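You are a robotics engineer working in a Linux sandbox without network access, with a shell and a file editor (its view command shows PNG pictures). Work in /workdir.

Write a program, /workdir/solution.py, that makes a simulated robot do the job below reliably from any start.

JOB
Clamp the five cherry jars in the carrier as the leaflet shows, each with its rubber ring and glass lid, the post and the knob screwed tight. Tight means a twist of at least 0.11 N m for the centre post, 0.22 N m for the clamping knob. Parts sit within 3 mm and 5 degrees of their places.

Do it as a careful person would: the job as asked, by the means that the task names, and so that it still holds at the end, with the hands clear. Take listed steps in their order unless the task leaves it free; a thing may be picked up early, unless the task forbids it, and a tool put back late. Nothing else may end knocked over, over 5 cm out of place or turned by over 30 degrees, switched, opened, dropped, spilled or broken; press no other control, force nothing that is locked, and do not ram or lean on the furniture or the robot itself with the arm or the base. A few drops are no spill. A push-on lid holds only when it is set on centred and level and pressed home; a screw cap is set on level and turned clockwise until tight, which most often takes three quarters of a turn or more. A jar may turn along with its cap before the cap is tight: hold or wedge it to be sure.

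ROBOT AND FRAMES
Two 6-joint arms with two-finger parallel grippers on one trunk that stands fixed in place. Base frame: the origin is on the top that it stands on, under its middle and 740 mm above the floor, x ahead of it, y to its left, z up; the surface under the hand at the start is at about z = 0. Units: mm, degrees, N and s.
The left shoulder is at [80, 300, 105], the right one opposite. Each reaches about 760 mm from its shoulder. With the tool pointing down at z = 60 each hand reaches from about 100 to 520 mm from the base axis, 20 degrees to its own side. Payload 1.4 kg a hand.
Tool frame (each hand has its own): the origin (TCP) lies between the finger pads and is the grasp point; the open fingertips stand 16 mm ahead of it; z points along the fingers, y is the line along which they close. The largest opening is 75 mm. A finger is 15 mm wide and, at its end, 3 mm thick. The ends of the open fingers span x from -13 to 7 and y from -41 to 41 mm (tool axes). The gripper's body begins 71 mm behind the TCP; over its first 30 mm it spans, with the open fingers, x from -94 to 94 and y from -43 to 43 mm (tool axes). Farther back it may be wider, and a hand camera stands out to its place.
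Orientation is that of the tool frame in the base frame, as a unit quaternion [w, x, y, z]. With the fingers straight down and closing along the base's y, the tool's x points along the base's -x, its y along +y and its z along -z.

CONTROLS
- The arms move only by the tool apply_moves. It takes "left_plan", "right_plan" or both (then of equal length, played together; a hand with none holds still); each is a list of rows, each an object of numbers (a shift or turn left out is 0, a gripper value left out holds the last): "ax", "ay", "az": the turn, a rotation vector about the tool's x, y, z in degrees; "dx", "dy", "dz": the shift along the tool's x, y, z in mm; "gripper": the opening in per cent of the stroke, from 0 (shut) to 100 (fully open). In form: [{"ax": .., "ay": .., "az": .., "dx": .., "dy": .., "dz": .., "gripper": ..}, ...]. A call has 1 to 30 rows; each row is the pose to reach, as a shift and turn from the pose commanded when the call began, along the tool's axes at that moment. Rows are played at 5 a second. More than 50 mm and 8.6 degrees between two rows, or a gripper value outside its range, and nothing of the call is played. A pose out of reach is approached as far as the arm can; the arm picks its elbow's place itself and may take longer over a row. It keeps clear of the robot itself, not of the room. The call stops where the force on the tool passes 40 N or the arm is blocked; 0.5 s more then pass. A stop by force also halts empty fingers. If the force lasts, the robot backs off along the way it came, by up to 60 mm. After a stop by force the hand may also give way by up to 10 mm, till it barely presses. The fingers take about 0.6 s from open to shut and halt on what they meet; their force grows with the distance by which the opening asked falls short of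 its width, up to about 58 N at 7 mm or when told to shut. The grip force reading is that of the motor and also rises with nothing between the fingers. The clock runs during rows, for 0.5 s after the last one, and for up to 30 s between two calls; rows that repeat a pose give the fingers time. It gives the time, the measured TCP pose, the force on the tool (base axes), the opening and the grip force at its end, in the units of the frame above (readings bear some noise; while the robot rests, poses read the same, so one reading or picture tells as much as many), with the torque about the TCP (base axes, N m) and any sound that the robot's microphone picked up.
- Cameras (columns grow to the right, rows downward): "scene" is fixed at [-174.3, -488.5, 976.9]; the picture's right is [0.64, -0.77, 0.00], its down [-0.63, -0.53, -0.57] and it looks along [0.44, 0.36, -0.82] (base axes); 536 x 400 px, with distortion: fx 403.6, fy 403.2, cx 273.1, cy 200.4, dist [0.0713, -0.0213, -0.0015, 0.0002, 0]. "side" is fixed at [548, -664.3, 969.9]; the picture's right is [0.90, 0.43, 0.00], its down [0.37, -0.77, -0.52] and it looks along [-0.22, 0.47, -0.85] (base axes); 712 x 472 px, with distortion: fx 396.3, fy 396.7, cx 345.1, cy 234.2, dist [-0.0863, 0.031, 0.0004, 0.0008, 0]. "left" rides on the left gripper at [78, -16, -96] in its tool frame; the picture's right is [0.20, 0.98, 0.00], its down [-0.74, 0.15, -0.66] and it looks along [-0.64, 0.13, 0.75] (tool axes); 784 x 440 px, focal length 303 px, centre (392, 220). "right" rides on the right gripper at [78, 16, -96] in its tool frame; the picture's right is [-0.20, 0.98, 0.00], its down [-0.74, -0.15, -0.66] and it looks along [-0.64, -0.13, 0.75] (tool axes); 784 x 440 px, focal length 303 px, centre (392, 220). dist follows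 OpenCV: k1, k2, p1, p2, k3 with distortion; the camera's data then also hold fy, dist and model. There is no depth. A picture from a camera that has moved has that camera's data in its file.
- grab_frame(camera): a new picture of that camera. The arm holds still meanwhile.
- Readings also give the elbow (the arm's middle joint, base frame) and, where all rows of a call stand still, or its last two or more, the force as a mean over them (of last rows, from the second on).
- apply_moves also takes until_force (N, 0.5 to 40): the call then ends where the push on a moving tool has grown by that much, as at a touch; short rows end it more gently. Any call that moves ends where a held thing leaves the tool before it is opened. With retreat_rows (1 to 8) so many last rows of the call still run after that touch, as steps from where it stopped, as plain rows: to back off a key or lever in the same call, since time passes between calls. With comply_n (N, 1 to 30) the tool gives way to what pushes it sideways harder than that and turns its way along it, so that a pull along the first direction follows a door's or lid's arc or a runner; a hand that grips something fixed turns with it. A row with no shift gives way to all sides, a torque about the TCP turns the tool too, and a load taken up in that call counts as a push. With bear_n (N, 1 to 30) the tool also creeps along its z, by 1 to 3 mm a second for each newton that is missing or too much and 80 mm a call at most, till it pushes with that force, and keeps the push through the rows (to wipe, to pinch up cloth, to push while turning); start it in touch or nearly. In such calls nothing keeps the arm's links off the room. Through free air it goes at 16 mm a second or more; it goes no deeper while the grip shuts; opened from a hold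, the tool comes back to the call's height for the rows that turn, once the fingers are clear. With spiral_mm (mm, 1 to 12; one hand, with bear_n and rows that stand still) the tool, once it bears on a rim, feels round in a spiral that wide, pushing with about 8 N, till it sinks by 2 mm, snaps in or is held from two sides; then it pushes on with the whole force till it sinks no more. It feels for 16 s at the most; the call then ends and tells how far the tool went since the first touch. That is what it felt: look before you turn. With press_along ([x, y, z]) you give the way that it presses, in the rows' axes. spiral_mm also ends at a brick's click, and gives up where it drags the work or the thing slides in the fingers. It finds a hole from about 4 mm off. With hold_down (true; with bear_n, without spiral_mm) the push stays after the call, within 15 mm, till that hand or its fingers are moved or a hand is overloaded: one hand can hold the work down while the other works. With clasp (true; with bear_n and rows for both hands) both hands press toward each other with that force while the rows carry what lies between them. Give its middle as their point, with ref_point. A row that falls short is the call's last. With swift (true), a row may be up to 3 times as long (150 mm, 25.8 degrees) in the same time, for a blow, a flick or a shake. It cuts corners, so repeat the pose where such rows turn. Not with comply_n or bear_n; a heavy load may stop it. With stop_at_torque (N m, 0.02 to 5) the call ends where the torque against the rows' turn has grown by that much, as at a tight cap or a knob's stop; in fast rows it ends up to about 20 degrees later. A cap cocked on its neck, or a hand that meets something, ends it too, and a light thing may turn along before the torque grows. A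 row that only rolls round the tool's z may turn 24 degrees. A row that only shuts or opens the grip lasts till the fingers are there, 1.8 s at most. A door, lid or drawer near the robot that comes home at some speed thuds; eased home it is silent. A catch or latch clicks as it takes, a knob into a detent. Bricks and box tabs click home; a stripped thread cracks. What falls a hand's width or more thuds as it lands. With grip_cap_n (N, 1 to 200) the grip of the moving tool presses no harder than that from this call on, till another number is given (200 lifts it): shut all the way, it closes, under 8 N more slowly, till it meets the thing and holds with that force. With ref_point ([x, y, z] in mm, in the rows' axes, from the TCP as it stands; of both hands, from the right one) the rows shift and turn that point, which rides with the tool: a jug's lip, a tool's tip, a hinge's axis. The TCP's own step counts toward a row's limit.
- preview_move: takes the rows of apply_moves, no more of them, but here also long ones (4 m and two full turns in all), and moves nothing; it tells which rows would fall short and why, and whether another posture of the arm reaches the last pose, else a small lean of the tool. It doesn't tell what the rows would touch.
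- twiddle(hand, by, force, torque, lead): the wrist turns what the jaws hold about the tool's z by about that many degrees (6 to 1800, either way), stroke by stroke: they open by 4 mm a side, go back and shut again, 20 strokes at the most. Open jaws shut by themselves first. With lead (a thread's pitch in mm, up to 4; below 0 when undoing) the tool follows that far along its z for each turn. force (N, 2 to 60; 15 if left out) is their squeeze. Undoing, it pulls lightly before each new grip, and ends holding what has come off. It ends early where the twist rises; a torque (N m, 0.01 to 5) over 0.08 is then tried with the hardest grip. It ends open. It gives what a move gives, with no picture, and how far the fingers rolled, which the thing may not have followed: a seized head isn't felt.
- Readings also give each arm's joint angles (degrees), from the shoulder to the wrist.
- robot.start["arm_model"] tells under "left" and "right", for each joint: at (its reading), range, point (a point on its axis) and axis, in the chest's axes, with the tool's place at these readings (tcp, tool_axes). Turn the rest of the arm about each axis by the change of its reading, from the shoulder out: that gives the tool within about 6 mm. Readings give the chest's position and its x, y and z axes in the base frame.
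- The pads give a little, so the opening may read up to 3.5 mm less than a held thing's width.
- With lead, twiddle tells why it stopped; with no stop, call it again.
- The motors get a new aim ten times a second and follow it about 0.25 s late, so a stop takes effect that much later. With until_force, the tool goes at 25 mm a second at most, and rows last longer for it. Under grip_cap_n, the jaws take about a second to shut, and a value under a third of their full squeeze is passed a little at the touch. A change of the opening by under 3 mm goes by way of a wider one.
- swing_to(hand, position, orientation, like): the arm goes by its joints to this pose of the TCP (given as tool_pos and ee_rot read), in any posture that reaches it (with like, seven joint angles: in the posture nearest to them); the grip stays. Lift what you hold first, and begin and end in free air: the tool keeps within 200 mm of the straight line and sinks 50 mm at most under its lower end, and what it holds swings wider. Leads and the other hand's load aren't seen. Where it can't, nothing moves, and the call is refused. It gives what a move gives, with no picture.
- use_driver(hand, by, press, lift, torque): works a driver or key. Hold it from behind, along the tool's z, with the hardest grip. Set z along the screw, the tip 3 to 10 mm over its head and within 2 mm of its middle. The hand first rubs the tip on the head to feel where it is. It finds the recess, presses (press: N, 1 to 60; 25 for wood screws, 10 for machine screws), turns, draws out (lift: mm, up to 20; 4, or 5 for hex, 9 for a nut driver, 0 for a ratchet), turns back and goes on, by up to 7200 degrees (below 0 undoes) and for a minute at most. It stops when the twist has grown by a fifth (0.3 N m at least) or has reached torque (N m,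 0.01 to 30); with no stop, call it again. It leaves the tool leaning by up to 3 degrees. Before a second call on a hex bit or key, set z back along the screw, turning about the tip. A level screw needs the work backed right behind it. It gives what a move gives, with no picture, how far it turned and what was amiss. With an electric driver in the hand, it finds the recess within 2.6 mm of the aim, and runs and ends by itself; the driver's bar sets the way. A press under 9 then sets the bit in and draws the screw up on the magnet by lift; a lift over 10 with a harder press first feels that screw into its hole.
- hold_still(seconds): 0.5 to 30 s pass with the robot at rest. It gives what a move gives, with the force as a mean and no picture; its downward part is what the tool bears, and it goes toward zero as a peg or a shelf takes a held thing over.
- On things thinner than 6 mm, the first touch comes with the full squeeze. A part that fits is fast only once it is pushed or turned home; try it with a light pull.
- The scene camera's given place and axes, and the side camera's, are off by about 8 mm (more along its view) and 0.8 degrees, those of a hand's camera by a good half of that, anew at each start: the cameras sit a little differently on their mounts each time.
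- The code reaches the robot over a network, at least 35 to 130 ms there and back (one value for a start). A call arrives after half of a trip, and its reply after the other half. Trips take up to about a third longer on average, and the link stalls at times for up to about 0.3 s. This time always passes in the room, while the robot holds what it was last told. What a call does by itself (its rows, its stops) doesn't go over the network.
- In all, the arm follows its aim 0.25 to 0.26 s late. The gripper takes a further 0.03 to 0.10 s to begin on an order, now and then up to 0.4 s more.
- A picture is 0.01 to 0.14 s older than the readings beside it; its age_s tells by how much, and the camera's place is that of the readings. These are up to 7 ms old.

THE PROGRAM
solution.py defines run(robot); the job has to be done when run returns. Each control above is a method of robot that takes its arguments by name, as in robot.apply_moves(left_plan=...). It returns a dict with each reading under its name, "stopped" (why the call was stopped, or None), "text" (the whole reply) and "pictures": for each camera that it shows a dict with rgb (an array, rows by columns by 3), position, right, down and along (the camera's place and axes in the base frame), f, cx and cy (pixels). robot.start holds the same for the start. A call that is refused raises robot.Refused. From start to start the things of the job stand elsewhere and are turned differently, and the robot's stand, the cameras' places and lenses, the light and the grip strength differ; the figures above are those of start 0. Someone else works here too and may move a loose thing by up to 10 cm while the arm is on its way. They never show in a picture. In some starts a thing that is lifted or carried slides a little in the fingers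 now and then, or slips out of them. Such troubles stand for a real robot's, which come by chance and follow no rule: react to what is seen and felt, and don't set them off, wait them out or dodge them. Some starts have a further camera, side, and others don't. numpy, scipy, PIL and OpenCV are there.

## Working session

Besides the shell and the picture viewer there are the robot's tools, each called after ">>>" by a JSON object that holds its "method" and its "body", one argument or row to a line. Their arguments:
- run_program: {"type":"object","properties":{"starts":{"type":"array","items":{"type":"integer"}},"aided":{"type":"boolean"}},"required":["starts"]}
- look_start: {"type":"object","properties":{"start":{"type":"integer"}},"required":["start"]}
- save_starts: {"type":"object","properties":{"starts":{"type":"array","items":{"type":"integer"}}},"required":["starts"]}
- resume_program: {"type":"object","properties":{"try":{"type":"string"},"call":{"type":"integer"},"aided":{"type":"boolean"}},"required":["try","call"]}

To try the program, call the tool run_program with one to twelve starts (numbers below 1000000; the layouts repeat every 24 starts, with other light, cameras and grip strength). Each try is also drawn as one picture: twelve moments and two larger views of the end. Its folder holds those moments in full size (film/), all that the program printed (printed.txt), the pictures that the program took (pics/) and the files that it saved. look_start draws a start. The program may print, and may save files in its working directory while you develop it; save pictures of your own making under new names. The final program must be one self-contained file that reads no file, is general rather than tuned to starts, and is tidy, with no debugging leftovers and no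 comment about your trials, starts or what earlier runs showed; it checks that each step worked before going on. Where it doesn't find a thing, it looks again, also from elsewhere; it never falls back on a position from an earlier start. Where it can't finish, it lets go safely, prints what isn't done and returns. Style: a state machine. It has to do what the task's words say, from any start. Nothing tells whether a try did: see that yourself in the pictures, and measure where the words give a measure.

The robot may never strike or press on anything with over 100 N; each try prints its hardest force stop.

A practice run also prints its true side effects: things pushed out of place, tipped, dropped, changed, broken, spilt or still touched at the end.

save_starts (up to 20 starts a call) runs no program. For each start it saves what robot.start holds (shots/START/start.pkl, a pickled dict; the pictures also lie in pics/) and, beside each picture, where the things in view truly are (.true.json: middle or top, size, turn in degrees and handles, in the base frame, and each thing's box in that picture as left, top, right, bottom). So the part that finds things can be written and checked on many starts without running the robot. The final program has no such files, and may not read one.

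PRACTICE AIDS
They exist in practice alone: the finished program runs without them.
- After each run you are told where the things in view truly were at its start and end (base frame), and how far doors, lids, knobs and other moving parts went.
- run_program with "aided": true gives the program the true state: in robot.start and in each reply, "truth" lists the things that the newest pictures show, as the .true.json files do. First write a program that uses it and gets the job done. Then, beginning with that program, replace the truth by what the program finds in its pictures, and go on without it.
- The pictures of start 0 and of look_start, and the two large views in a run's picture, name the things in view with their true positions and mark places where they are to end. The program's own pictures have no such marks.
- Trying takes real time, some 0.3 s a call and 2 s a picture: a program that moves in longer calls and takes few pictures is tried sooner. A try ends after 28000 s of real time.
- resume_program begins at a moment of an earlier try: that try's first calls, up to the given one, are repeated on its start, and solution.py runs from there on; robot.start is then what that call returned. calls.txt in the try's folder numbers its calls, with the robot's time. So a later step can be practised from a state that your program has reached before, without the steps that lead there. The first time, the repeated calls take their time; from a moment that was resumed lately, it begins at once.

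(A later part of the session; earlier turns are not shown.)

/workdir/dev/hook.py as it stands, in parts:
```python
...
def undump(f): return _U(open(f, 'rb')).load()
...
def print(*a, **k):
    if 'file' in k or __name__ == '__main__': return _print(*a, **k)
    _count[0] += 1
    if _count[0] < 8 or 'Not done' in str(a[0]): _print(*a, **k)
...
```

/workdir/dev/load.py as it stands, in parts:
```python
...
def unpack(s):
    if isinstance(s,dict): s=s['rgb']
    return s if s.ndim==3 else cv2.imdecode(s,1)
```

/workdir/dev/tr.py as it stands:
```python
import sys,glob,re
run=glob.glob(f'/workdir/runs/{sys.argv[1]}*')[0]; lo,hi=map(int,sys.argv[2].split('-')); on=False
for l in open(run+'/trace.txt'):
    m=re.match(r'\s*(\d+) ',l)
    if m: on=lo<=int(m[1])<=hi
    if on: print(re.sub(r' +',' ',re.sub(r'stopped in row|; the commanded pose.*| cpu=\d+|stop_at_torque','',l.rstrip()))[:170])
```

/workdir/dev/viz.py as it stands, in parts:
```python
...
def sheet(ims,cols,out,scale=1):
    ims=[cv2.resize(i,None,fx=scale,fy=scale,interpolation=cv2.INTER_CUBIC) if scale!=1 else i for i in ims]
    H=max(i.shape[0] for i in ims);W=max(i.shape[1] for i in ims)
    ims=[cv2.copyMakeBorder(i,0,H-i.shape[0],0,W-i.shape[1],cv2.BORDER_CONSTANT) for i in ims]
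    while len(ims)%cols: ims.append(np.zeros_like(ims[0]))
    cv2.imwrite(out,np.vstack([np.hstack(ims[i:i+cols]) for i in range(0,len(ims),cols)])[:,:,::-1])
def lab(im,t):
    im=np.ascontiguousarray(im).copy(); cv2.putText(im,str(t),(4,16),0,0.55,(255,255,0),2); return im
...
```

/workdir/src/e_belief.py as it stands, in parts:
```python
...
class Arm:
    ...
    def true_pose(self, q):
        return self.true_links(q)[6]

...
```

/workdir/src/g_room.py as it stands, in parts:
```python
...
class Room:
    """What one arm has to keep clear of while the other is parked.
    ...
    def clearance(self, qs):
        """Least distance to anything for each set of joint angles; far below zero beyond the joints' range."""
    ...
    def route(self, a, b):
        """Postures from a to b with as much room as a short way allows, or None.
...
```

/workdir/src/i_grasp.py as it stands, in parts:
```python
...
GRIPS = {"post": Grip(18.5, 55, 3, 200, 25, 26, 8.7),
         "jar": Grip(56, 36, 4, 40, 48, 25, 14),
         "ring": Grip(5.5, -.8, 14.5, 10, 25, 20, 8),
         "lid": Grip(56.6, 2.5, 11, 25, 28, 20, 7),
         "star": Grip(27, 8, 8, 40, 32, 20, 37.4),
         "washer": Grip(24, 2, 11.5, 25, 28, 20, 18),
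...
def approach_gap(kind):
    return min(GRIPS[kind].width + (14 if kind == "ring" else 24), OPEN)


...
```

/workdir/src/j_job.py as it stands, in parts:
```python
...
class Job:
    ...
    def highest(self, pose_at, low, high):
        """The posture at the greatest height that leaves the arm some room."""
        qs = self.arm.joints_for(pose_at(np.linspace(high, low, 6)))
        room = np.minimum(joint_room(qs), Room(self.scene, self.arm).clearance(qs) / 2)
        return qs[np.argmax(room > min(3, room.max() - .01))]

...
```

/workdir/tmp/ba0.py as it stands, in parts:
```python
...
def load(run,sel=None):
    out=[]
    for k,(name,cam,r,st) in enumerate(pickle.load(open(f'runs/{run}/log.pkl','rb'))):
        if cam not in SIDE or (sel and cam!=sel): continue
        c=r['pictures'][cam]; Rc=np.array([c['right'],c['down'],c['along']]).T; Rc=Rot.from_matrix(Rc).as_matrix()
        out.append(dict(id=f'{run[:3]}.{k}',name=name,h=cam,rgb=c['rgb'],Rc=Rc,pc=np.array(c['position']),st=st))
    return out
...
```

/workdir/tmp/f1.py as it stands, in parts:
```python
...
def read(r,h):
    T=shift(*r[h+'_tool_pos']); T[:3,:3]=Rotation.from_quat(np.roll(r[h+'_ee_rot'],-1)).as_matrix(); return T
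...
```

```bash
cd /workdir && cat > tmp/s1.py <<'EOF'
exec(open('dev/load.py').read())
job,n,name=undump('runs/026_start76/ck0281_approach.pkl')
arm,thing=job.arm,job.thing
over,gap=GRIPS['ring'].over,approach_gap('ring')
goal=job.highest(job.taking,over,over+15)
room=Room(job.scene,arm,gap=max(gap,arm.gap))
qs=room.route(arm.q,goal)
r2=Room(job.scene,arm,gap=gap)
for q,a,b in zip(qs,room.clearance(qs),r2.clearance(qs)):
    print(np.round(arm.true_pose(q)[:3,3]),round(a,1),round(b,1))
EOF
timeout 100 python tmp/s1.py | head -40; cat dev/load.py | head -40
```

```text
[275. -39. 106.] 11.9 6.6
[275. -39. 111.] 15.1 11.6
[275. -39. 116.] 19.2 16.6
[275. -39. 121.] 23.7 21.6
[285. -29. 122.] 25.5 22.7
[295. -18. 124.] 23.7 22.3
[304.  -8. 125.] 20.3 7.6
[313.   3. 126.] 15.3 -2.8
[321.  14. 127.] 15.2 -3.5
[329.  26. 128.] 15.7 0.5
[337.  37. 129.] 20.1 7.4
[344.  49. 130.] 29.6 18.5
[350.  60. 132.] 31.1 27.4
[356.  72. 133.] 32.1 31.9
[361.  84. 134.] 34.4 33.1
[367.  96. 135.] 38.7 36.9
[371. 109. 136.] 45.0 44.0
[375. 121. 137.] 51.1 51.1
[379. 133. 139.] 55.6 55.5
[382. 145. 140.] 56.8 56.8
[385. 158. 141.] 56.9 56.9
[387. 170. 142.] 57.0 57.0
[389. 182. 143.] 57.1 57.1
[391. 194. 144.] 57.2 57.2
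[392. 207. 145.] 57.3 57.3
[392. 219. 146.] 57.4 57.4
[392. 231. 147.] 57.5 57.5
[392. 243. 148.] 57.6 57.6
[397. 247. 145.] 57.4 57.4
[402. 252. 142.] 57.3 57.3
[406. 257. 138.] 57.2 57.2
[411. 262. 135.] 57.1 57.1
[416. 267. 132.] 56.9 56.9
[420. 272. 129.] 56.8 56.8
[425. 278. 125.] 56.7 56.7
[430. 283. 122.] 56.6 56.6
[434. 289. 119.] 56.5 56.5
[439. 296. 116.] 56.4 56.4
[444. 302. 113.] 56.3 56.3
[448. 308. 110.] 56.2 56.2
import os; os.environ['OMP_NUM_THREADS']='1'; os.environ['OPENBLAS_NUM_THREADS']='1'
import json,pickle,time,glob,sys
for _f in sorted(glob.glob('src/[ab]_*.py'))+sorted(glob.glob('src/[c-z]_*.py'))+['dev/viz.py','dev/hook.py']: exec(compile(open('/workdir/'+_f).read(),_f,'exec'))
np.set_printoptions(precision=2,suppress=True,linewidth=170)
def draw(im,ol,scale=1,col=None):
    for (x,y),s in zip(ol.pixels,ol.coloured): cv2.circle(im,(int(round((x+.5)*scale-.5)),int(round((y+.5)*scale-.5))),0 if scale<2.5 else 1,col or((0,255,255) if s else (255,0,255)),-1)
def crop(rgb,ols,t='',S=380):
    p=np.vstack([o.pixels for o in ols]); c=(p.min(0)+p.max(0))/2; w=max((p.max(0)-p.min(0)).max()*1.25,50); k=S/w
    im=cv2.warpAffine(rgb,np.array([[k,0,S/2-k*c[0]],[0,k,S/2-k*c[1]]]),(S,S),flags=cv2.INTER_CUBIC)
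    for o in ols:
        for q,s in zip(o.pixels,o.coloured): cv2.circle(im,tuple(np.round((q-c)*k+S/2).astype(int).tolist()),1 if k>2 else 0,(0,255,255) if s else (255,0,255),-1)
    return lab(im,t)
def cam_of(p):
    T=shift(*p['position']); T[:3,:3]=Rotation.from_matrix(np.array([p['right'],p['down'],p['along']]).T).as_matrix(); return T
def truth_things(tr):
    out=[]
    for t in tr:
        k=t['name'].split()[1]; p=np.array(list(t['centre'][:2])+[t['foot_top_z'][0]],float); y=t['yaw']
        if k=='ring': p[:2]-=polar(4.5,y)
        if k in('carrier','star'): y+=90
        out.append((k,upright(p,y)))
    return out
def adj(T):
    A=np.zeros((6,6)); R=T[:3,:3]; A[:3,:3]=A[3:,3:]=R; A[:3,3:]=np.radians(np.cross(T[:3,3],R.T).T); return A
def unpack(s):
    if isinstance(s,dict): s=s['rgb']
    return s if s.ndim==3 else cv2.imdecode(s,1)
```

```bash
cd /workdir && for s in 73 74 80; do echo "=== $s"; grep -E "^[0-9]+ (APPROACH|STRADDLE|SEARCH)|TROUBLE|LOCATE|FORCED|GROUP" runs/026_start$s/trace.txt | cut -c1-150 | awk '/APPROACH washer/{on=1} on' | grep -v SEARCH | head -24; done; ls runs/026_start73 | grep -vE "^(ck|look)"; ls runs/026_start73/film
```

```text
=== 73
736 APPROACH washer left at [417 34 0] pitch 8 -> [241 160 113] t=1406 cpu=336
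FORCED DROP washer [241 160 157]
TROUBLE dropped
LOCATE washer 3 True [427 323 34] tilt 37 fallen
761 APPROACH washer left at [428 325 38] pitch 45 -> [241 160 113] FALLEN tilt 40 t=1457 cpu=348
TROUBLE the arm falls short of a pose
768 APPROACH washer left at [424 326 35] pitch 60 -> TUMBLE FALLEN tilt 52 t=1469 cpu=352
TROUBLE the washer is not where it was
779 APPROACH washer left at [422 320 21] pitch 60 -> TUMBLE FALLEN tilt 52 t=1484 cpu=355
TROUBLE the washer is not where it was
789 APPROACH washer left at [438 327 24] pitch 60 -> TUMBLE FALLEN tilt 57 t=1498 cpu=359
790 APPROACH washer left at [430 336 25] pitch 60 -> TUMBLE FALLEN tilt 54 t=1498 cpu=361
TROUBLE the fingers missed the washer
803 APPROACH washer left at [423 339 21] pitch 60 -> TUMBLE FALLEN tilt 52 t=1517 cpu=365
TROUBLE the washer is not where it was
813 APPROACH washer left at [421 331 19] pitch 45 -> TUMBLE FALLEN tilt 45 t=1531 cpu=370
TROUBLE the arm falls short of a pose
819 APPROACH washer left at [426 330 17] pitch 60 -> TUMBLE FALLEN tilt 60 t=1542 cpu=374
TROUBLE the fingers missed the washer
834 APPROACH washer left at [429 337 10] pitch 105 -> TUMBLE FALLEN tilt 57 t=1568 cpu=383
LOCATE washer 3 True [424 396 50] tilt 62 fallen
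845 APPROACH washer left at [420 392 49] pitch 60 -> TUMBLE FALLEN tilt 59 t=1598 cpu=393
847 APPROACH washer left at [406 389 57] pitch 60 -> TUMBLE FALLEN tilt 58 t=1606 cpu=396
TROUBLE the washer is not where it was
=== 74
644 APPROACH washer right at [129 -351 0] pitch 35 -> [255 -143 112] t=1192 cpu=288
FORCED DROP washer [255 -143 156]
TROUBLE dropped
LOCATE washer 3 True [485 -73 24] tilt 30 fallen
666 APPROACH washer right at [486 -73 25] pitch 52 -> [255 -143 112] FALLEN tilt 31 t=1232 cpu=302
LOCATE washer 3 True [479 19 48] tilt 56 fallen
680 APPROACH washer left at [479 19 48] pitch 75 -> TUMBLE FALLEN tilt 56 t=1283 cpu=313
LOCATE washer 3 True [517 81 17] tilt 48 fallen
691 APPROACH washer left at [519 80 17] pitch 75 -> TUMBLE FALLEN tilt 48 t=1303 cpu=322
TROUBLE the washer is not where it was
LOCATE washer 3 True [522 160 11] tilt 31 fallen
707 APPROACH washer left at [522 159 11] pitch 52 -> [255 -143 112] FALLEN tilt 35 t=1347 cpu=333
TROUBLE there is no clear way
712 APPROACH washer left at [530 160 14] pitch 75 -> TUMBLE FALLEN tilt 52 t=1354 cpu=336
TROUBLE the washer is not where it was
LOCATE washer 3 True [524 155 16] tilt 34 fallen
728 APPROACH washer left at [524 149 13] pitch 52 -> [255 -143 112] FALLEN tilt 27 t=1393 cpu=347
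TROUBLE there is no clear way
LOCATE washer 5 True [544 88 2] tilt 25 fallen
746 APPROACH washer left at [544 88 2] pitch 52 -> [255 -143 112] FALLEN tilt 25 t=1452 cpu=380
TROUBLE there is no clear way
LOCATE washer 5 True [540 157 6] tilt 40 fallen
LOCATE washer 5 True [535 155 9] tilt 48 fallen
769 APPROACH washer left at [535 156 8] pitch 75 -> TUMBLE FALLEN tilt 53 t=1540 cpu=428
=== 80
741 APPROACH washer left at [203 -168 0] pitch 16 -> [326 152 112] t=1415 cpu=346
FORCED DROP washer [325 63 155]
TROUBLE dropped
LOCATE washer 3 True [488 231 8] tilt 44 fallen
LOCATE washer 5 True [482 213 8] tilt 60 fallen
LOCATE washer 5 True [481 213 5] tilt 65 fallen
LOCATE washer 5 True [492 255 15] tilt 63 fallen
792 APPROACH washer left at [501 258 16] pitch 90 -> TUMBLE FALLEN tilt 73 t=1592 cpu=425
LOCATE washer 3 False [501 258 16] tilt 73 fallen
LOCATE washer 4 True [492 228 4] tilt 41 fallen
LOCATE washer 5 False [489 210 4] tilt 51 fallen
LOCATE washer 5 True [492 207 -18] tilt 50 fallen
LOCATE washer 5 True [462 223 15] tilt 58 fallen
827 APPROACH washer left at [459 213 15] pitch 75 -> TUMBLE FALLEN tilt 77 t=1728 cpu=486
TROUBLE the washer is not where it was
836 APPROACH washer left at [435 209 22] pitch 45 -> [326 152 112] FALLEN tilt 43 t=1746 cpu=490
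839 APPROACH washer left at [450 211 28] pitch 60 -> TUMBLE FALLEN tilt 60 t=1752 cpu=494
TROUBLE the fingers missed the washer
851 APPROACH washer left at [452 219 23] pitch 60 -> TUMBLE FALLEN tilt 57 t=1770 cpu=499
TROUBLE the washer is not where it was
859 APPROACH washer left at [452 225 14] pitch 60 -> TUMBLE FALLEN tilt 59 t=1780 cpu=503
TROUBLE the washer is not where it was
869 APPROACH washer left at [452 227 19] pitch 60 -> TUMBLE FALLEN tilt 52 t=1795 cpu=508
TROUBLE the fingers missed the washer
calls.txt
film
film.png
log.pkl
pics
printed.txt
solution.py
trace.txt
00_0s.png
01_44s.png
02_123s.png
03_184s.png
04_269s.png
05_426s.png
06_591s.png
07_913s.png
08_1074s.png
09_1261s.png
10_1552s.png
11_1791s.png
```

```bash
cd /workdir && for s in 79 87 81 82 88; do echo "=== $s"; grep -E "^[0-9]+ (APPROACH|STRADDLE|SEARCH)|TROUBLE|LOCATE|FORCED|GROUP" runs/026_start$s/trace.txt | cut -c1-150 | grep -v SEARCH | tac | awk '{print} /FORCED/{exit}' | tac | head -16; done
```

```text
=== 79
FORCED DROP knob [308 21 158]
TROUBLE dropped
LOCATE knob 3 True [313 -16 98] tilt 74 fallen
729 APPROACH knob right at [313 -16 98] pitch 20 -> [308 21 122] FALLEN tilt 74 t=1325 cpu=336
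LOCATE knob 3 False [308 22 129] tilt 0 flat
LOCATE knob 4 True [324 -29 28] tilt 99 fallen
LOCATE knob 5 False [320 -16 37] tilt 91 fallen
LOCATE knob 5 False [320 -16 37] tilt 91 fallen
LOCATE knob 5 False [320 -16 37] tilt 91 fallen
LOCATE knob 5 False [320 -16 37] tilt 91 fallen
LOCATE knob 5 False [320 -16 37] tilt 91 fallen
LOCATE knob 5 False [320 -16 37] tilt 91 fallen
LOCATE knob 5 False [320 -16 37] tilt 91 fallen
LOCATE knob 5 False [320 -16 37] tilt 91 fallen
LOCATE knob 5 False [320 -16 37] tilt 91 fallen
LOCATE knob 5 False [320 -16 37] tilt 91 fallen
=== 87
FORCED DROP knob [328 -128 153]
TROUBLE dropped
LOCATE knob 3 True [278 -211 0] tilt 0 flat
716 APPROACH knob right at [281 -208 0] pitch 10 -> [327 -51 122] t=1365 cpu=342
739 STRADDLE knob  t=1407 cpu=352
TROUBLE the fingers missed the knob
810 STRADDLE knob  t=1607 cpu=362
TROUBLE the fingers missed the knob
819 STRADDLE knob  t=1620 cpu=365
TROUBLE the fingers missed the knob
828 STRADDLE knob  t=1634 cpu=367
TROUBLE the fingers missed the knob
837 STRADDLE knob  t=1648 cpu=370
TROUBLE the fingers missed the knob
846 STRADDLE knob  t=1661 cpu=372
TROUBLE the fingers missed the knob
=== 81
FORCED DROP post [394 -7 119]
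TROUBLE dropped
LOCATE post 3 True [434 17 11] tilt 92 fallen
67 APPROACH post left at [434 17 11] pitch 90 -> TUMBLE FALLEN tilt 91 t=149 cpu=35
LOCATE post 3 True [123 96 22] tilt 93 fallen
94 APPROACH post left at [126 96 18] pitch 90 -> TUMBLE FALLEN tilt 93 t=206 cpu=48
LOCATE post 3 True [343 409 4] tilt 90 fallen
118 APPROACH post left at [339 410 9] pitch 90 -> TUMBLE FALLEN tilt 91 t=252 cpu=63
LOCATE post 3 True [119 76 9] tilt 89 fallen
146 APPROACH post left at [118 77 8] pitch 90 -> TUMBLE FALLEN tilt 89 t=323 cpu=78
LOCATE post 3 True [351 245 10] tilt 91 fallen
171 APPROACH post left at [351 245 11] pitch 90 -> TUMBLE FALLEN tilt 91 t=372 cpu=93
LOCATE post 3 True [118 80 9] tilt 89 fallen
199 APPROACH post left at [118 82 7] pitch 52 -> [327 49 6] FALLEN tilt 86 t=446 cpu=108
TROUBLE stopped in row 5 (left hand): the force on the tool passed its limit at 45 N (the readings are from after the stop); the commanded pose is now
209 APPROACH post left at [117 80 8] pitch 90 -> TUMBLE FALLEN tilt 89 t=461 cpu=112
=== 82
FORCED DROP lid [190 -96 95]
TROUBLE dropped
LOCATE lid 3 True [182 -116 0] tilt 0 flat
694 APPROACH lid right at [182 -116 0] pitch 10 -> [347 -88 77] t=1388 cpu=362
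=== 88
FORCED DROP ring [275 9 129]
TROUBLE dropped
LOCATE ring 3 True [503 169 15] tilt 1 fallen
367 APPROACH ring left at [502 87 16] pitch 8 -> [275 10 74] t=774 cpu=178
393 APPROACH ring left at [501 167 16] pitch 8 -> [346 -13 75] t=818 cpu=203
395 APPROACH ring left at [501 167 16] pitch 8 -> [346 -13 74] t=833 cpu=215
LOCATE ring 3 False [501 167 16] tilt 0 fallen
LOCATE ring 4 True [480 204 30] tilt 64 fallen
429 APPROACH ring left at [480 204 31] pitch 90 -> TUMBLE FALLEN tilt 63 t=908 cpu=242
LOCATE ring 3 True [490 246 8] tilt 63 fallen
440 APPROACH ring left at [490 247 8] pitch 90 -> TUMBLE FALLEN tilt 61 t=939 cpu=255
LOCATE ring 3 False [490 247 8] tilt 61 fallen
LOCATE ring 4 False [490 247 8] tilt 61 fallen
LOCATE ring 5 False [490 247 8] tilt 61 fallen
LOCATE ring 5 False [490 247 8] tilt 61 fallen
LOCATE ring 5 False [490 247 8] tilt 61 fallen
```

```bash
cd /workdir && cat > tmp/s2.py <<'EOF'
exec(open('dev/load.py').read())
# sheet of raw looks: run, list
ims=[]
for run,ns in eval(sys.argv[1]):
    fs=sorted(glob.glob(f'runs/{run}/look*.pkl'))
    for n in ns:
        f=next(f for f in fs if int(f[-8:-4])>=n)
        sc,h,s,tag=undump(f)[:4]; s=unpack(s)
        k=float(sys.argv[2]) if len(sys.argv)>2 else .68
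        ims.append(lab(cv2.resize(s,None,fx=k,fy=k,interpolation=cv2.INTER_AREA),f'{run[-2:]} {f[-8:-4]} {tag}'))
sheet(ims,int(1620/ims[0].shape[1]),'tmp/a.png')
EOF
timeout 100 python tmp/s2.py "[('026_start73',[753,756,759]),('026_start74',[659,662,664]),('026_start76',[682,684,686]),('026_start80',[755,758,760]),('026_start85',[794,796,800])]"
```

```text
(no output)
```

View /workdir/tmp/a.png

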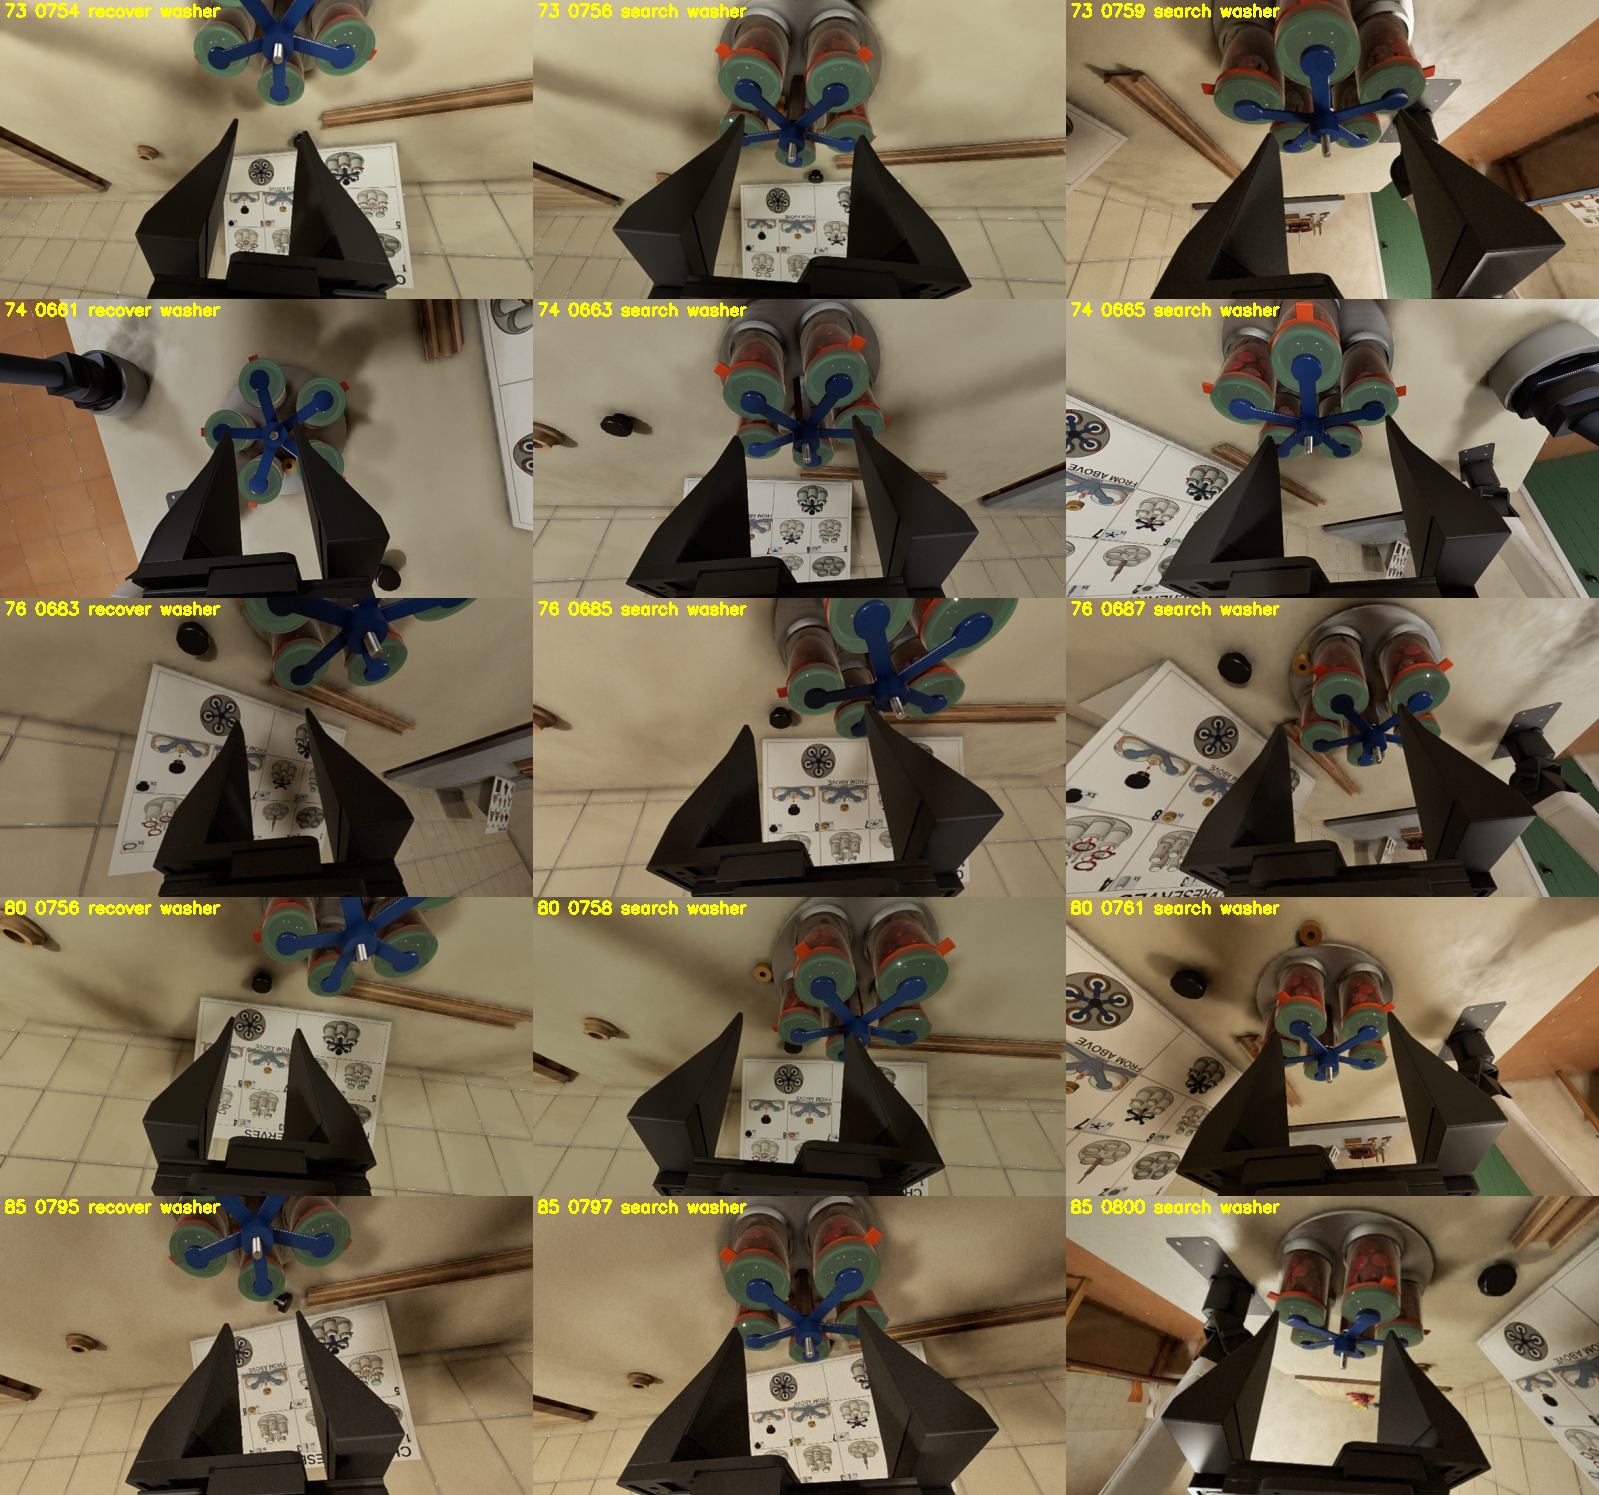

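```bash
cd /workdir && python dev/tr.py 026_start79 729-760 | cut -c1-170 | grep -E "LOOK|^[0-9]|TROUBLE|OFFSET"; timeout 100 python dev/show.py 026_start79 724,728,731,737,739,743,747,751,755 1.1 "(150,0,640,330)"
```

```text
 729 LOOK seen LLWkRRRLLSL
729 CHOOSE t=1325
729 APPROACH knob right at [313 -16 98] pitch 20 -> [308 21 122] FALLEN tilt 74 t=1325
 731 LOOK seen hand[-25.0 -17.6 84.5 -5.0 -3.7 5.2] cLLWkRRLLSL
 733 LOOK seen hand[-24.1 -35.6 15.7 0.0 -0.0 0.2] cLkRJLS
733 GRASP knob t=1342
 735 LOOK seen hand[-6.4 -10.3 3.7 0.3 0.1 0.4] cWkRJLS
 737 LOOK seen hand[0.7 0.2 0.7 0.2 -0.1 0.1] cWkRJLS
 740 LOOK seen rel[4.0 -34.2 44.2] tilt 70.8 yaw -87 cLLWkRRJLLSL inhand[4.2 1.7 4.3 3.7 -6.3 1.4]
740 CARRY knob t=1352
 742 LOOK seen rel[20.1 -15.2 60.6] tilt 45.8 yaw -110 cLLWkRRLLSLP inhand[4.0 1.7 4.7 3.6 -6.5 1.3]
 744 LOOK seen STRAYED-knob rel[-0.2 -0.4 33.7] tilt 0.7 yaw -130 LLkLLSL inhand[2.8 1.3 7.2 3.9 -6.9 1.4]
 746 LOOK seen rel[-2.7 1.1 12.4] tilt 0.9 yaw -129 cLLkLLSL inhand[2.7 1.2 7.5 4.0 -6.9 1.4]
746 SEAT knob t=1364
 750 LOOK seen rel[-0.3 0.1 7.8] tilt 0.4 yaw -129 LLkLLSL inhand[2.6 1.2 7.6 4.1 -6.9 1.4]
750 RELEASE knob t=1369
752 CHECK knob t=1374
 753 LOOK UNSEEN rel[0.0 -0.0 6.5] tilt 0.0 yaw -0 LLWLLSLP
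 755 LOOK UNSEEN rel[0.0 -0.0 6.5] tilt 0.0 yaw 0 LLWLLSL
OFFSET False [0.0 6.5 0.0 0.0]
755 CHOOSE t=1376
755 SEARCH knob t=1376
 758 LOOK UNSEEN LLWRLLSLP
758 CHOOSE t=1385
758 SEARCH knob t=1385
['0728', '0731', '0737', '0755']
```

View /workdir/tmp/a.png

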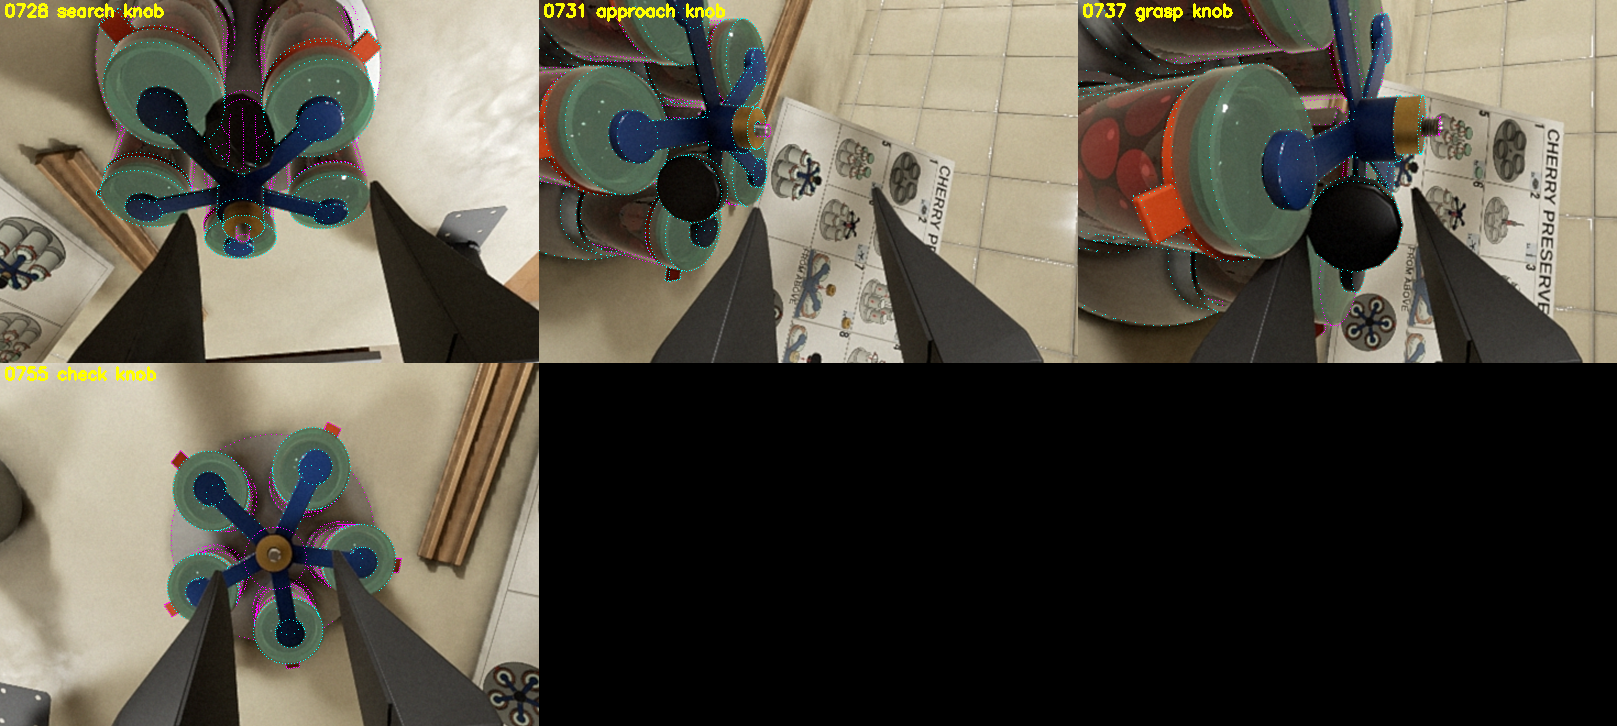

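```bash
cd /workdir && python dev/tr.py 026_start78 580-612 | cut -c1-190; grep -E "^[0-9]+ (APPROACH|STRADDLE)|TROUBLE|LOCATE|FORCED|GROUP" runs/026_start88/trace.txt | cut -c1-150 | head -30; cat > tmp/s3.py <<'EOF'
exec(open('dev/load.py').read())
for n in sys.argv[2:]:
    f=sorted(glob.glob(f'runs/{sys.argv[1]}/ck*'))
    f=next(x for x in f if int(x.split('/ck')[1][:4])>=int(n))
    job,n,name=undump(f); print(f)
    for t in job.scene.things:
        if t.kind in('ring','lid'): print('  ',t.kind,np.round(t.at),round(t.credit,2),t.placed,t.fallen)
EOF
python tmp/s3.py 026_start88 44 355 367
```

```text
 580 2r rel[-129.9 92.2 31.9] tilt 5.1 yaw -21 F[2 -0 1] Tz -0.02 gap 23.1/0
 581 8r rel[-130.0 91.9 -74.4] tilt 0.2 yaw 124 F[0 1 0] Tz 0.00 gap 23.1/0
 582 LOOK UNSEEN rel[-130.1 91.9 -74.4] tilt 0.2 yaw 124 lswkrrJ
582 CHOOSE t=1064
582 SEARCH ring t=1064
 583 5r F[1 -0 -0] Tz 0.01 gap 75.1/0
 584 LOOK UNSEEN swkrrrJJJP
584 CHOOSE t=1066
584 SEARCH ring t=1066
 585 27r F[0 -0 0] Tz -0.04 gap 75.1/0
 586 LOOK UNSEEN lrrcrJJJJP
LOCATE ring 3 True [433 332 0] tilt 0 flat
 587 LOOK seen lrrrcrJJJJP
587 CHOOSE t=1073
587 APPROACH ring left at [433 332 0] pitch 0 -> [220 216 74] t=1073
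 588 23r hand[-69.1 -12.3 84.5 -6.5 1.0 57.6] F[-2 -1 -0] Tz 0.04 gap 19.4/0
 589 LOOK seen hand[-69.6 -11.1 85.6 -6.3 1.2 58.1] swkrrrJ
 590 12r hand[-1.0 -0.6 39.5 -0.3 -0.2 0.0] F[-2 0 0] Tz -0.01 gap 19.4/0
 591 LOOK seen hand[-1.1 0.9 39.4 -0.5 -0.2 0.3] kr
591 GRASP ring t=1091
 592 6r hand[-0.2 1.3 16.2 1.1 -0.3 -0.3] F[0 -1 14] Tz 0.00 gap 19.0/0
 593 LOOK seen hand[0.2 0.1 17.4 1.2 -0.3 -0.4] kr
 594 5r hand[-2.8 0.7 9.3 1.1 0.6 -0.3] F[-2 -6 30] Tz -0.05 gap 19.0/0
 595 LOOK seen STRAYED-ring hand[1.0 0.5 16.5 1.1 0.6 -0.4] r
 596 4r hand[1.8 1.9 23.8 1.9 -0.4 -0.4] F[-2 -1 14] Tz -0.02 gap 19.0/0 STOP 3 (left hand): the force on the tool passed its limit at 49 N (the readings are from after t
TROUBLE 3 (left hand): the force on the tool passed its limit at 49 N (the readings are from after the stop)
596 RECOVER ring t=1097
 597 2r rel[-213.5 106.9 -81.3] tilt 1.4 yaw -31 F[-0 -3 15] Tz -0.06 gap 29.2/0 stops so far: 1, the hardest at 49 N
 598 8r rel[-213.5 106.9 -81.3] tilt 1.4 yaw -31 F[1 0 -1] Tz 0.02 gap 29.2/0 stops so far: 1, the hardest at 49 N
 599 LOOK UNSEEN rel[-213.5 107.0 -81.4] tilt 1.4 yaw -31 kcJ
599 CHOOSE t=1101
599 APPROACH ring left at [429 332 -7] pitch 0 -> [220 216 74] t=1101
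 600 LOOK seen STRAYED-ring hand[1.9 2.2 50.5 1.8 0.2 -1.1] krcJ
 601 3r hand[-0.5 -0.2 40.9 -0.1 0.3 -0.5] F[3 0 1] Tz 0.00 gap 19.0/0 stops so far: 1, the hardest at 49 N
 602 LOOK seen hand[-0.7 -0.6 40.8 -0.2 0.2 -0.6] krJ
602 GRASP ring t=1106
 603 6r hand[-0.7 -0.2 12.6 0.0 -0.0 0.1] F[-2 -0 1] Tz -0.08 gap 19.0/0 stops so far: 1, the hardest at 49 N
 604 LOOK seen hand[-0.8 -0.0 13.1 -0.0 0.0 0.1] kr
 605 4r hand[-2.3 0.4 6.1 0.4 0.3 0.3] F[-2 -2 14] Tz -0.09 gap 19.0/0 stops so far: 1, the hardest at 49 N
 606 LOOK seen hand[-2.1 0.2 7.4 0.4 0.3 0.3] kr
 607 3r hand[-2.3 0.9 1.2 0.2 0.4 0.4] F[-2 -3 18] Tz -0.07 gap 19.0/0 stops so far: 1, the hardest at 49 N
 608 3r hand[-2.1 0.7 1.2 0.2 0.4 0.4] F[-1 -2 20] Tz 0.06 gap 19.0/0 stops so far: 1, the hardest at 49 N
 609 2r hand[-1.3 1.2 1.0 0.4 0.2 0.2] F[-0 -2 19] Tz 0.01 gap 15.0/7 stops so far: 1, the hardest at 49 N
TROUBLE the fingers missed the ring
609 RECOVER ring t=1120
 610 2r rel[-212.9 107.0 -74.2] tilt 0.3 yaw -30 F[0 -2 5] Tz -0.02 gap 25.2/0 stops so far: 1, the hardest at 49 N
 611 8r rel[-212.9 107.0 -74.2] tilt 0.3 yaw -30 F[0 0 -2] Tz 0.00 gap 25.5/0 stops so far: 1, the hardest at 49 N
 612 LOOK seen rel[-212.9 107.0 -74.1] tilt 0.3 yaw -30 lkr
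612 CHOOSE t=1123
612 APPROACH ring left at [429 332 0] pitch 0 -> [220 216 74] t=1123
GROUP {'lid': 0.7, 'star': 1, 'ring': 0.2, 'washer': 1}
44 APPROACH post right at [509 -400 7] pitch 10 -> [327 49 6] t=81 cpu=23
46 APPROACH post right at [510 -400 7] pitch 16 -> [327 49 6] t=107 cpu=24
72 STRADDLE post  t=149 cpu=33
137 APPROACH jar left at [296 271 0] pitch 0 -> [273 88 8] t=329 cpu=51
167 APPROACH jar left at [355 379 0] pitch 0 -> [347 -14 8] t=380 cpu=65
195 APPROACH jar left at [262 433 0] pitch 0 -> [273 10 8] t=431 cpu=78
224 APPROACH jar left at [365 524 0] pitch 0 -> [393 49 8] t=489 cpu=91
261 APPROACH jar left at [178 349 0] pitch 0 -> [347 112 8] t=556 cpu=104
289 APPROACH ring left at [500 327 16] pitch 0 -> [273 88 74] t=600 cpu=121
315 APPROACH ring left at [501 247 16] pitch 0 -> [347 112 74] t=650 cpu=137
341 APPROACH ring left at [499 407 16] pitch 0 -> [274 10 74] t=702 cpu=152
FORCED DROP ring [275 9 129]
TROUBLE dropped
LOCATE ring 3 True [503 169 15] tilt 1 fallen
367 APPROACH ring left at [502 87 16] pitch 8 -> [275 10 74] t=774 cpu=178
393 APPROACH ring left at [501 167 16] pitch 8 -> [346 -13 75] t=818 cpu=203
395 APPROACH ring left at [501 167 16] pitch 8 -> [346 -13 74] t=833 cpu=215
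LOCATE ring 3 False [501 167 16] tilt 0 fallen
LOCATE ring 4 True [480 204 30] tilt 64 fallen
429 APPROACH ring left at [480 204 31] pitch 90 -> TUMBLE FALLEN tilt 63 t=908 cpu=242
LOCATE ring 3 True [490 246 8] tilt 63 fallen
440 APPROACH ring left at [490 247 8] pitch 90 -> TUMBLE FALLEN tilt 61 t=939 cpu=255
LOCATE ring 3 False [490 247 8] tilt 61 fallen
LOCATE ring 4 False [490 247 8] tilt 61 fallen
LOCATE ring 5 False [490 247 8] tilt 61 fallen
LOCATE ring 5 False [490 247 8] tilt 61 fallen
LOCATE ring 5 False [490 247 8] tilt 61 fallen
LOCATE ring 5 False [490 247 8] tilt 61 fallen
LOCATE ring 5 True [465 159 24] tilt 28 fallen
runs/026_start88/ck0044_approach.pkl
   lid [148. -87.  -0.] 4 False False
   lid [144.  92.  -0.] 4 False False
   ring [502.  87.  16.] 4 False False
   ring [501. 247.  16.] 4 False False
   ring [501. 167.  16.] 4 False False
   ring [499. 407.  16.] 4 False False
   ring [500. 327.  16.] 4 False False
   lid [ 151. -196.   -0.] 4 False False
   lid [ 277. -409.    0.] 4 False False
   lid [ 230. -308.    0.] 4 False False
runs/026_start88/ck0357_recover.pkl
   lid [149. -87.  -0.] 4 False False
   lid [145.  92.  -0.] 4 False False
   ring [502.  87.  16.] 4 False False
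   ring [347. 111.  74.] 4 True False
   ring [501. 167.  16.] 4 False False
   ring [274.  10. 114.] 4 False False
   ring [273.  87.  74.] 4 True False
   lid [ 152. -196.   -0.] 4 False False
   lid [ 277. -409.    0.] 4 False False
   lid [ 231. -308.    0.] 4 False False
runs/026_start88/ck0367_approach.pkl
   lid [149. -87.  -0.] 4 False False
   lid [145.  92.  -0.] 4 False False
   ring [502.  87.  16.] 4 False False
   ring [347. 111.  74.] 4 True False
   ring [501. 167.  16.] 4 False False
   ring [503. 169.  15.] 2.45 False True
   ring [273.  87.  74.] 4 True False
   lid [ 152. -196.   -0.] 4 False False
   lid [ 278. -409.    0.] 4 False False
   lid [ 231. -308.    0.] 4 False False
```

```bash
cd /workdir && grep -E "^[0-9]+ (APPROACH|STRADDLE)|TROUBLE|LOCATE|FORCED|GROUP|OFFSET" runs/026_start82/trace.txt | cut -c1-190 | awk '/APPROACH lid/{on=1} on' | head -50; tail -5 runs/026_start82/trace.txt | cut -c1-200
```

```text
516 APPROACH lid right at [261 -605 -0] pitch 8 -> [391 -151 76] t=1048 cpu=256
OFFSET True [0.6 -0.2 0.0 0.0] [390 -151 84]y-142t0
543 APPROACH lid right at [348 -441 -0] pitch 0 -> [346 -212 77] t=1091 cpu=267
FORCED DROP lid [362 -330 84]
TROUBLE dropped
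LOCATE lid 3 True [361 -376 8] tilt 19 fallen
565 APPROACH lid right at [361 -376 8] pitch 0 -> [346 -212 77] FALLEN tilt 19 t=1130 cpu=279
OFFSET True [0.4 -0.2 0.1 0.0] [346 -212 84]y-124t0
590 APPROACH lid right at [363 -348 -0] pitch 0 -> [273 -189 77] t=1177 cpu=291
FORCED DROP lid [275 -223 115]
TROUBLE dropped
LOCATE lid 3 True [286 -257 5] tilt 11 fallen
612 APPROACH lid right at [286 -257 5] pitch 0 -> [273 -189 77] FALLEN tilt 11 t=1216 cpu=306
LOCATE lid 3 True [218 -301 0] tilt 0 flat
626 APPROACH lid right at [218 -301 0] pitch 0 -> [273 -189 77] t=1270 cpu=316
OFFSET True [0.9 -0.1 0.1 0.0] [272 -189 84]y-135t0
652 APPROACH lid right at [150 -411 -0] pitch 0 -> [347 -88 77] t=1309 cpu=328
FORCED DROP lid [325 -105 150]
TROUBLE dropped
LOCATE lid 3 True [334 -127 34] tilt 84 fallen
674 APPROACH lid right at [155 -189 -0] pitch 8 -> [347 -88 77] t=1347 cpu=346
FORCED DROP lid [190 -96 95]
TROUBLE dropped
LOCATE lid 3 True [182 -116 0] tilt 0 flat
694 APPROACH lid right at [182 -116 0] pitch 10 -> [347 -88 77] t=1388 cpu=362
OFFSET True [0.4 -0.3 0.1 0.0] [347 -88 84]y167t0
  830 25r  F[-1 -2 0] Tz -0.02 gap 75.1/0  
  831 LOOK seen STRAYED-lid  LwkRLLlP 
831 CHOOSE   t=1964 cpu=595
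831 FINISH lid  t=1964 cpu=595
  832 15r rel[-40.7 1.2 -40.8] tilt 84.0 yaw 94 F[0 -0 -0] Tz 0.01 gap 75.1/0  
```

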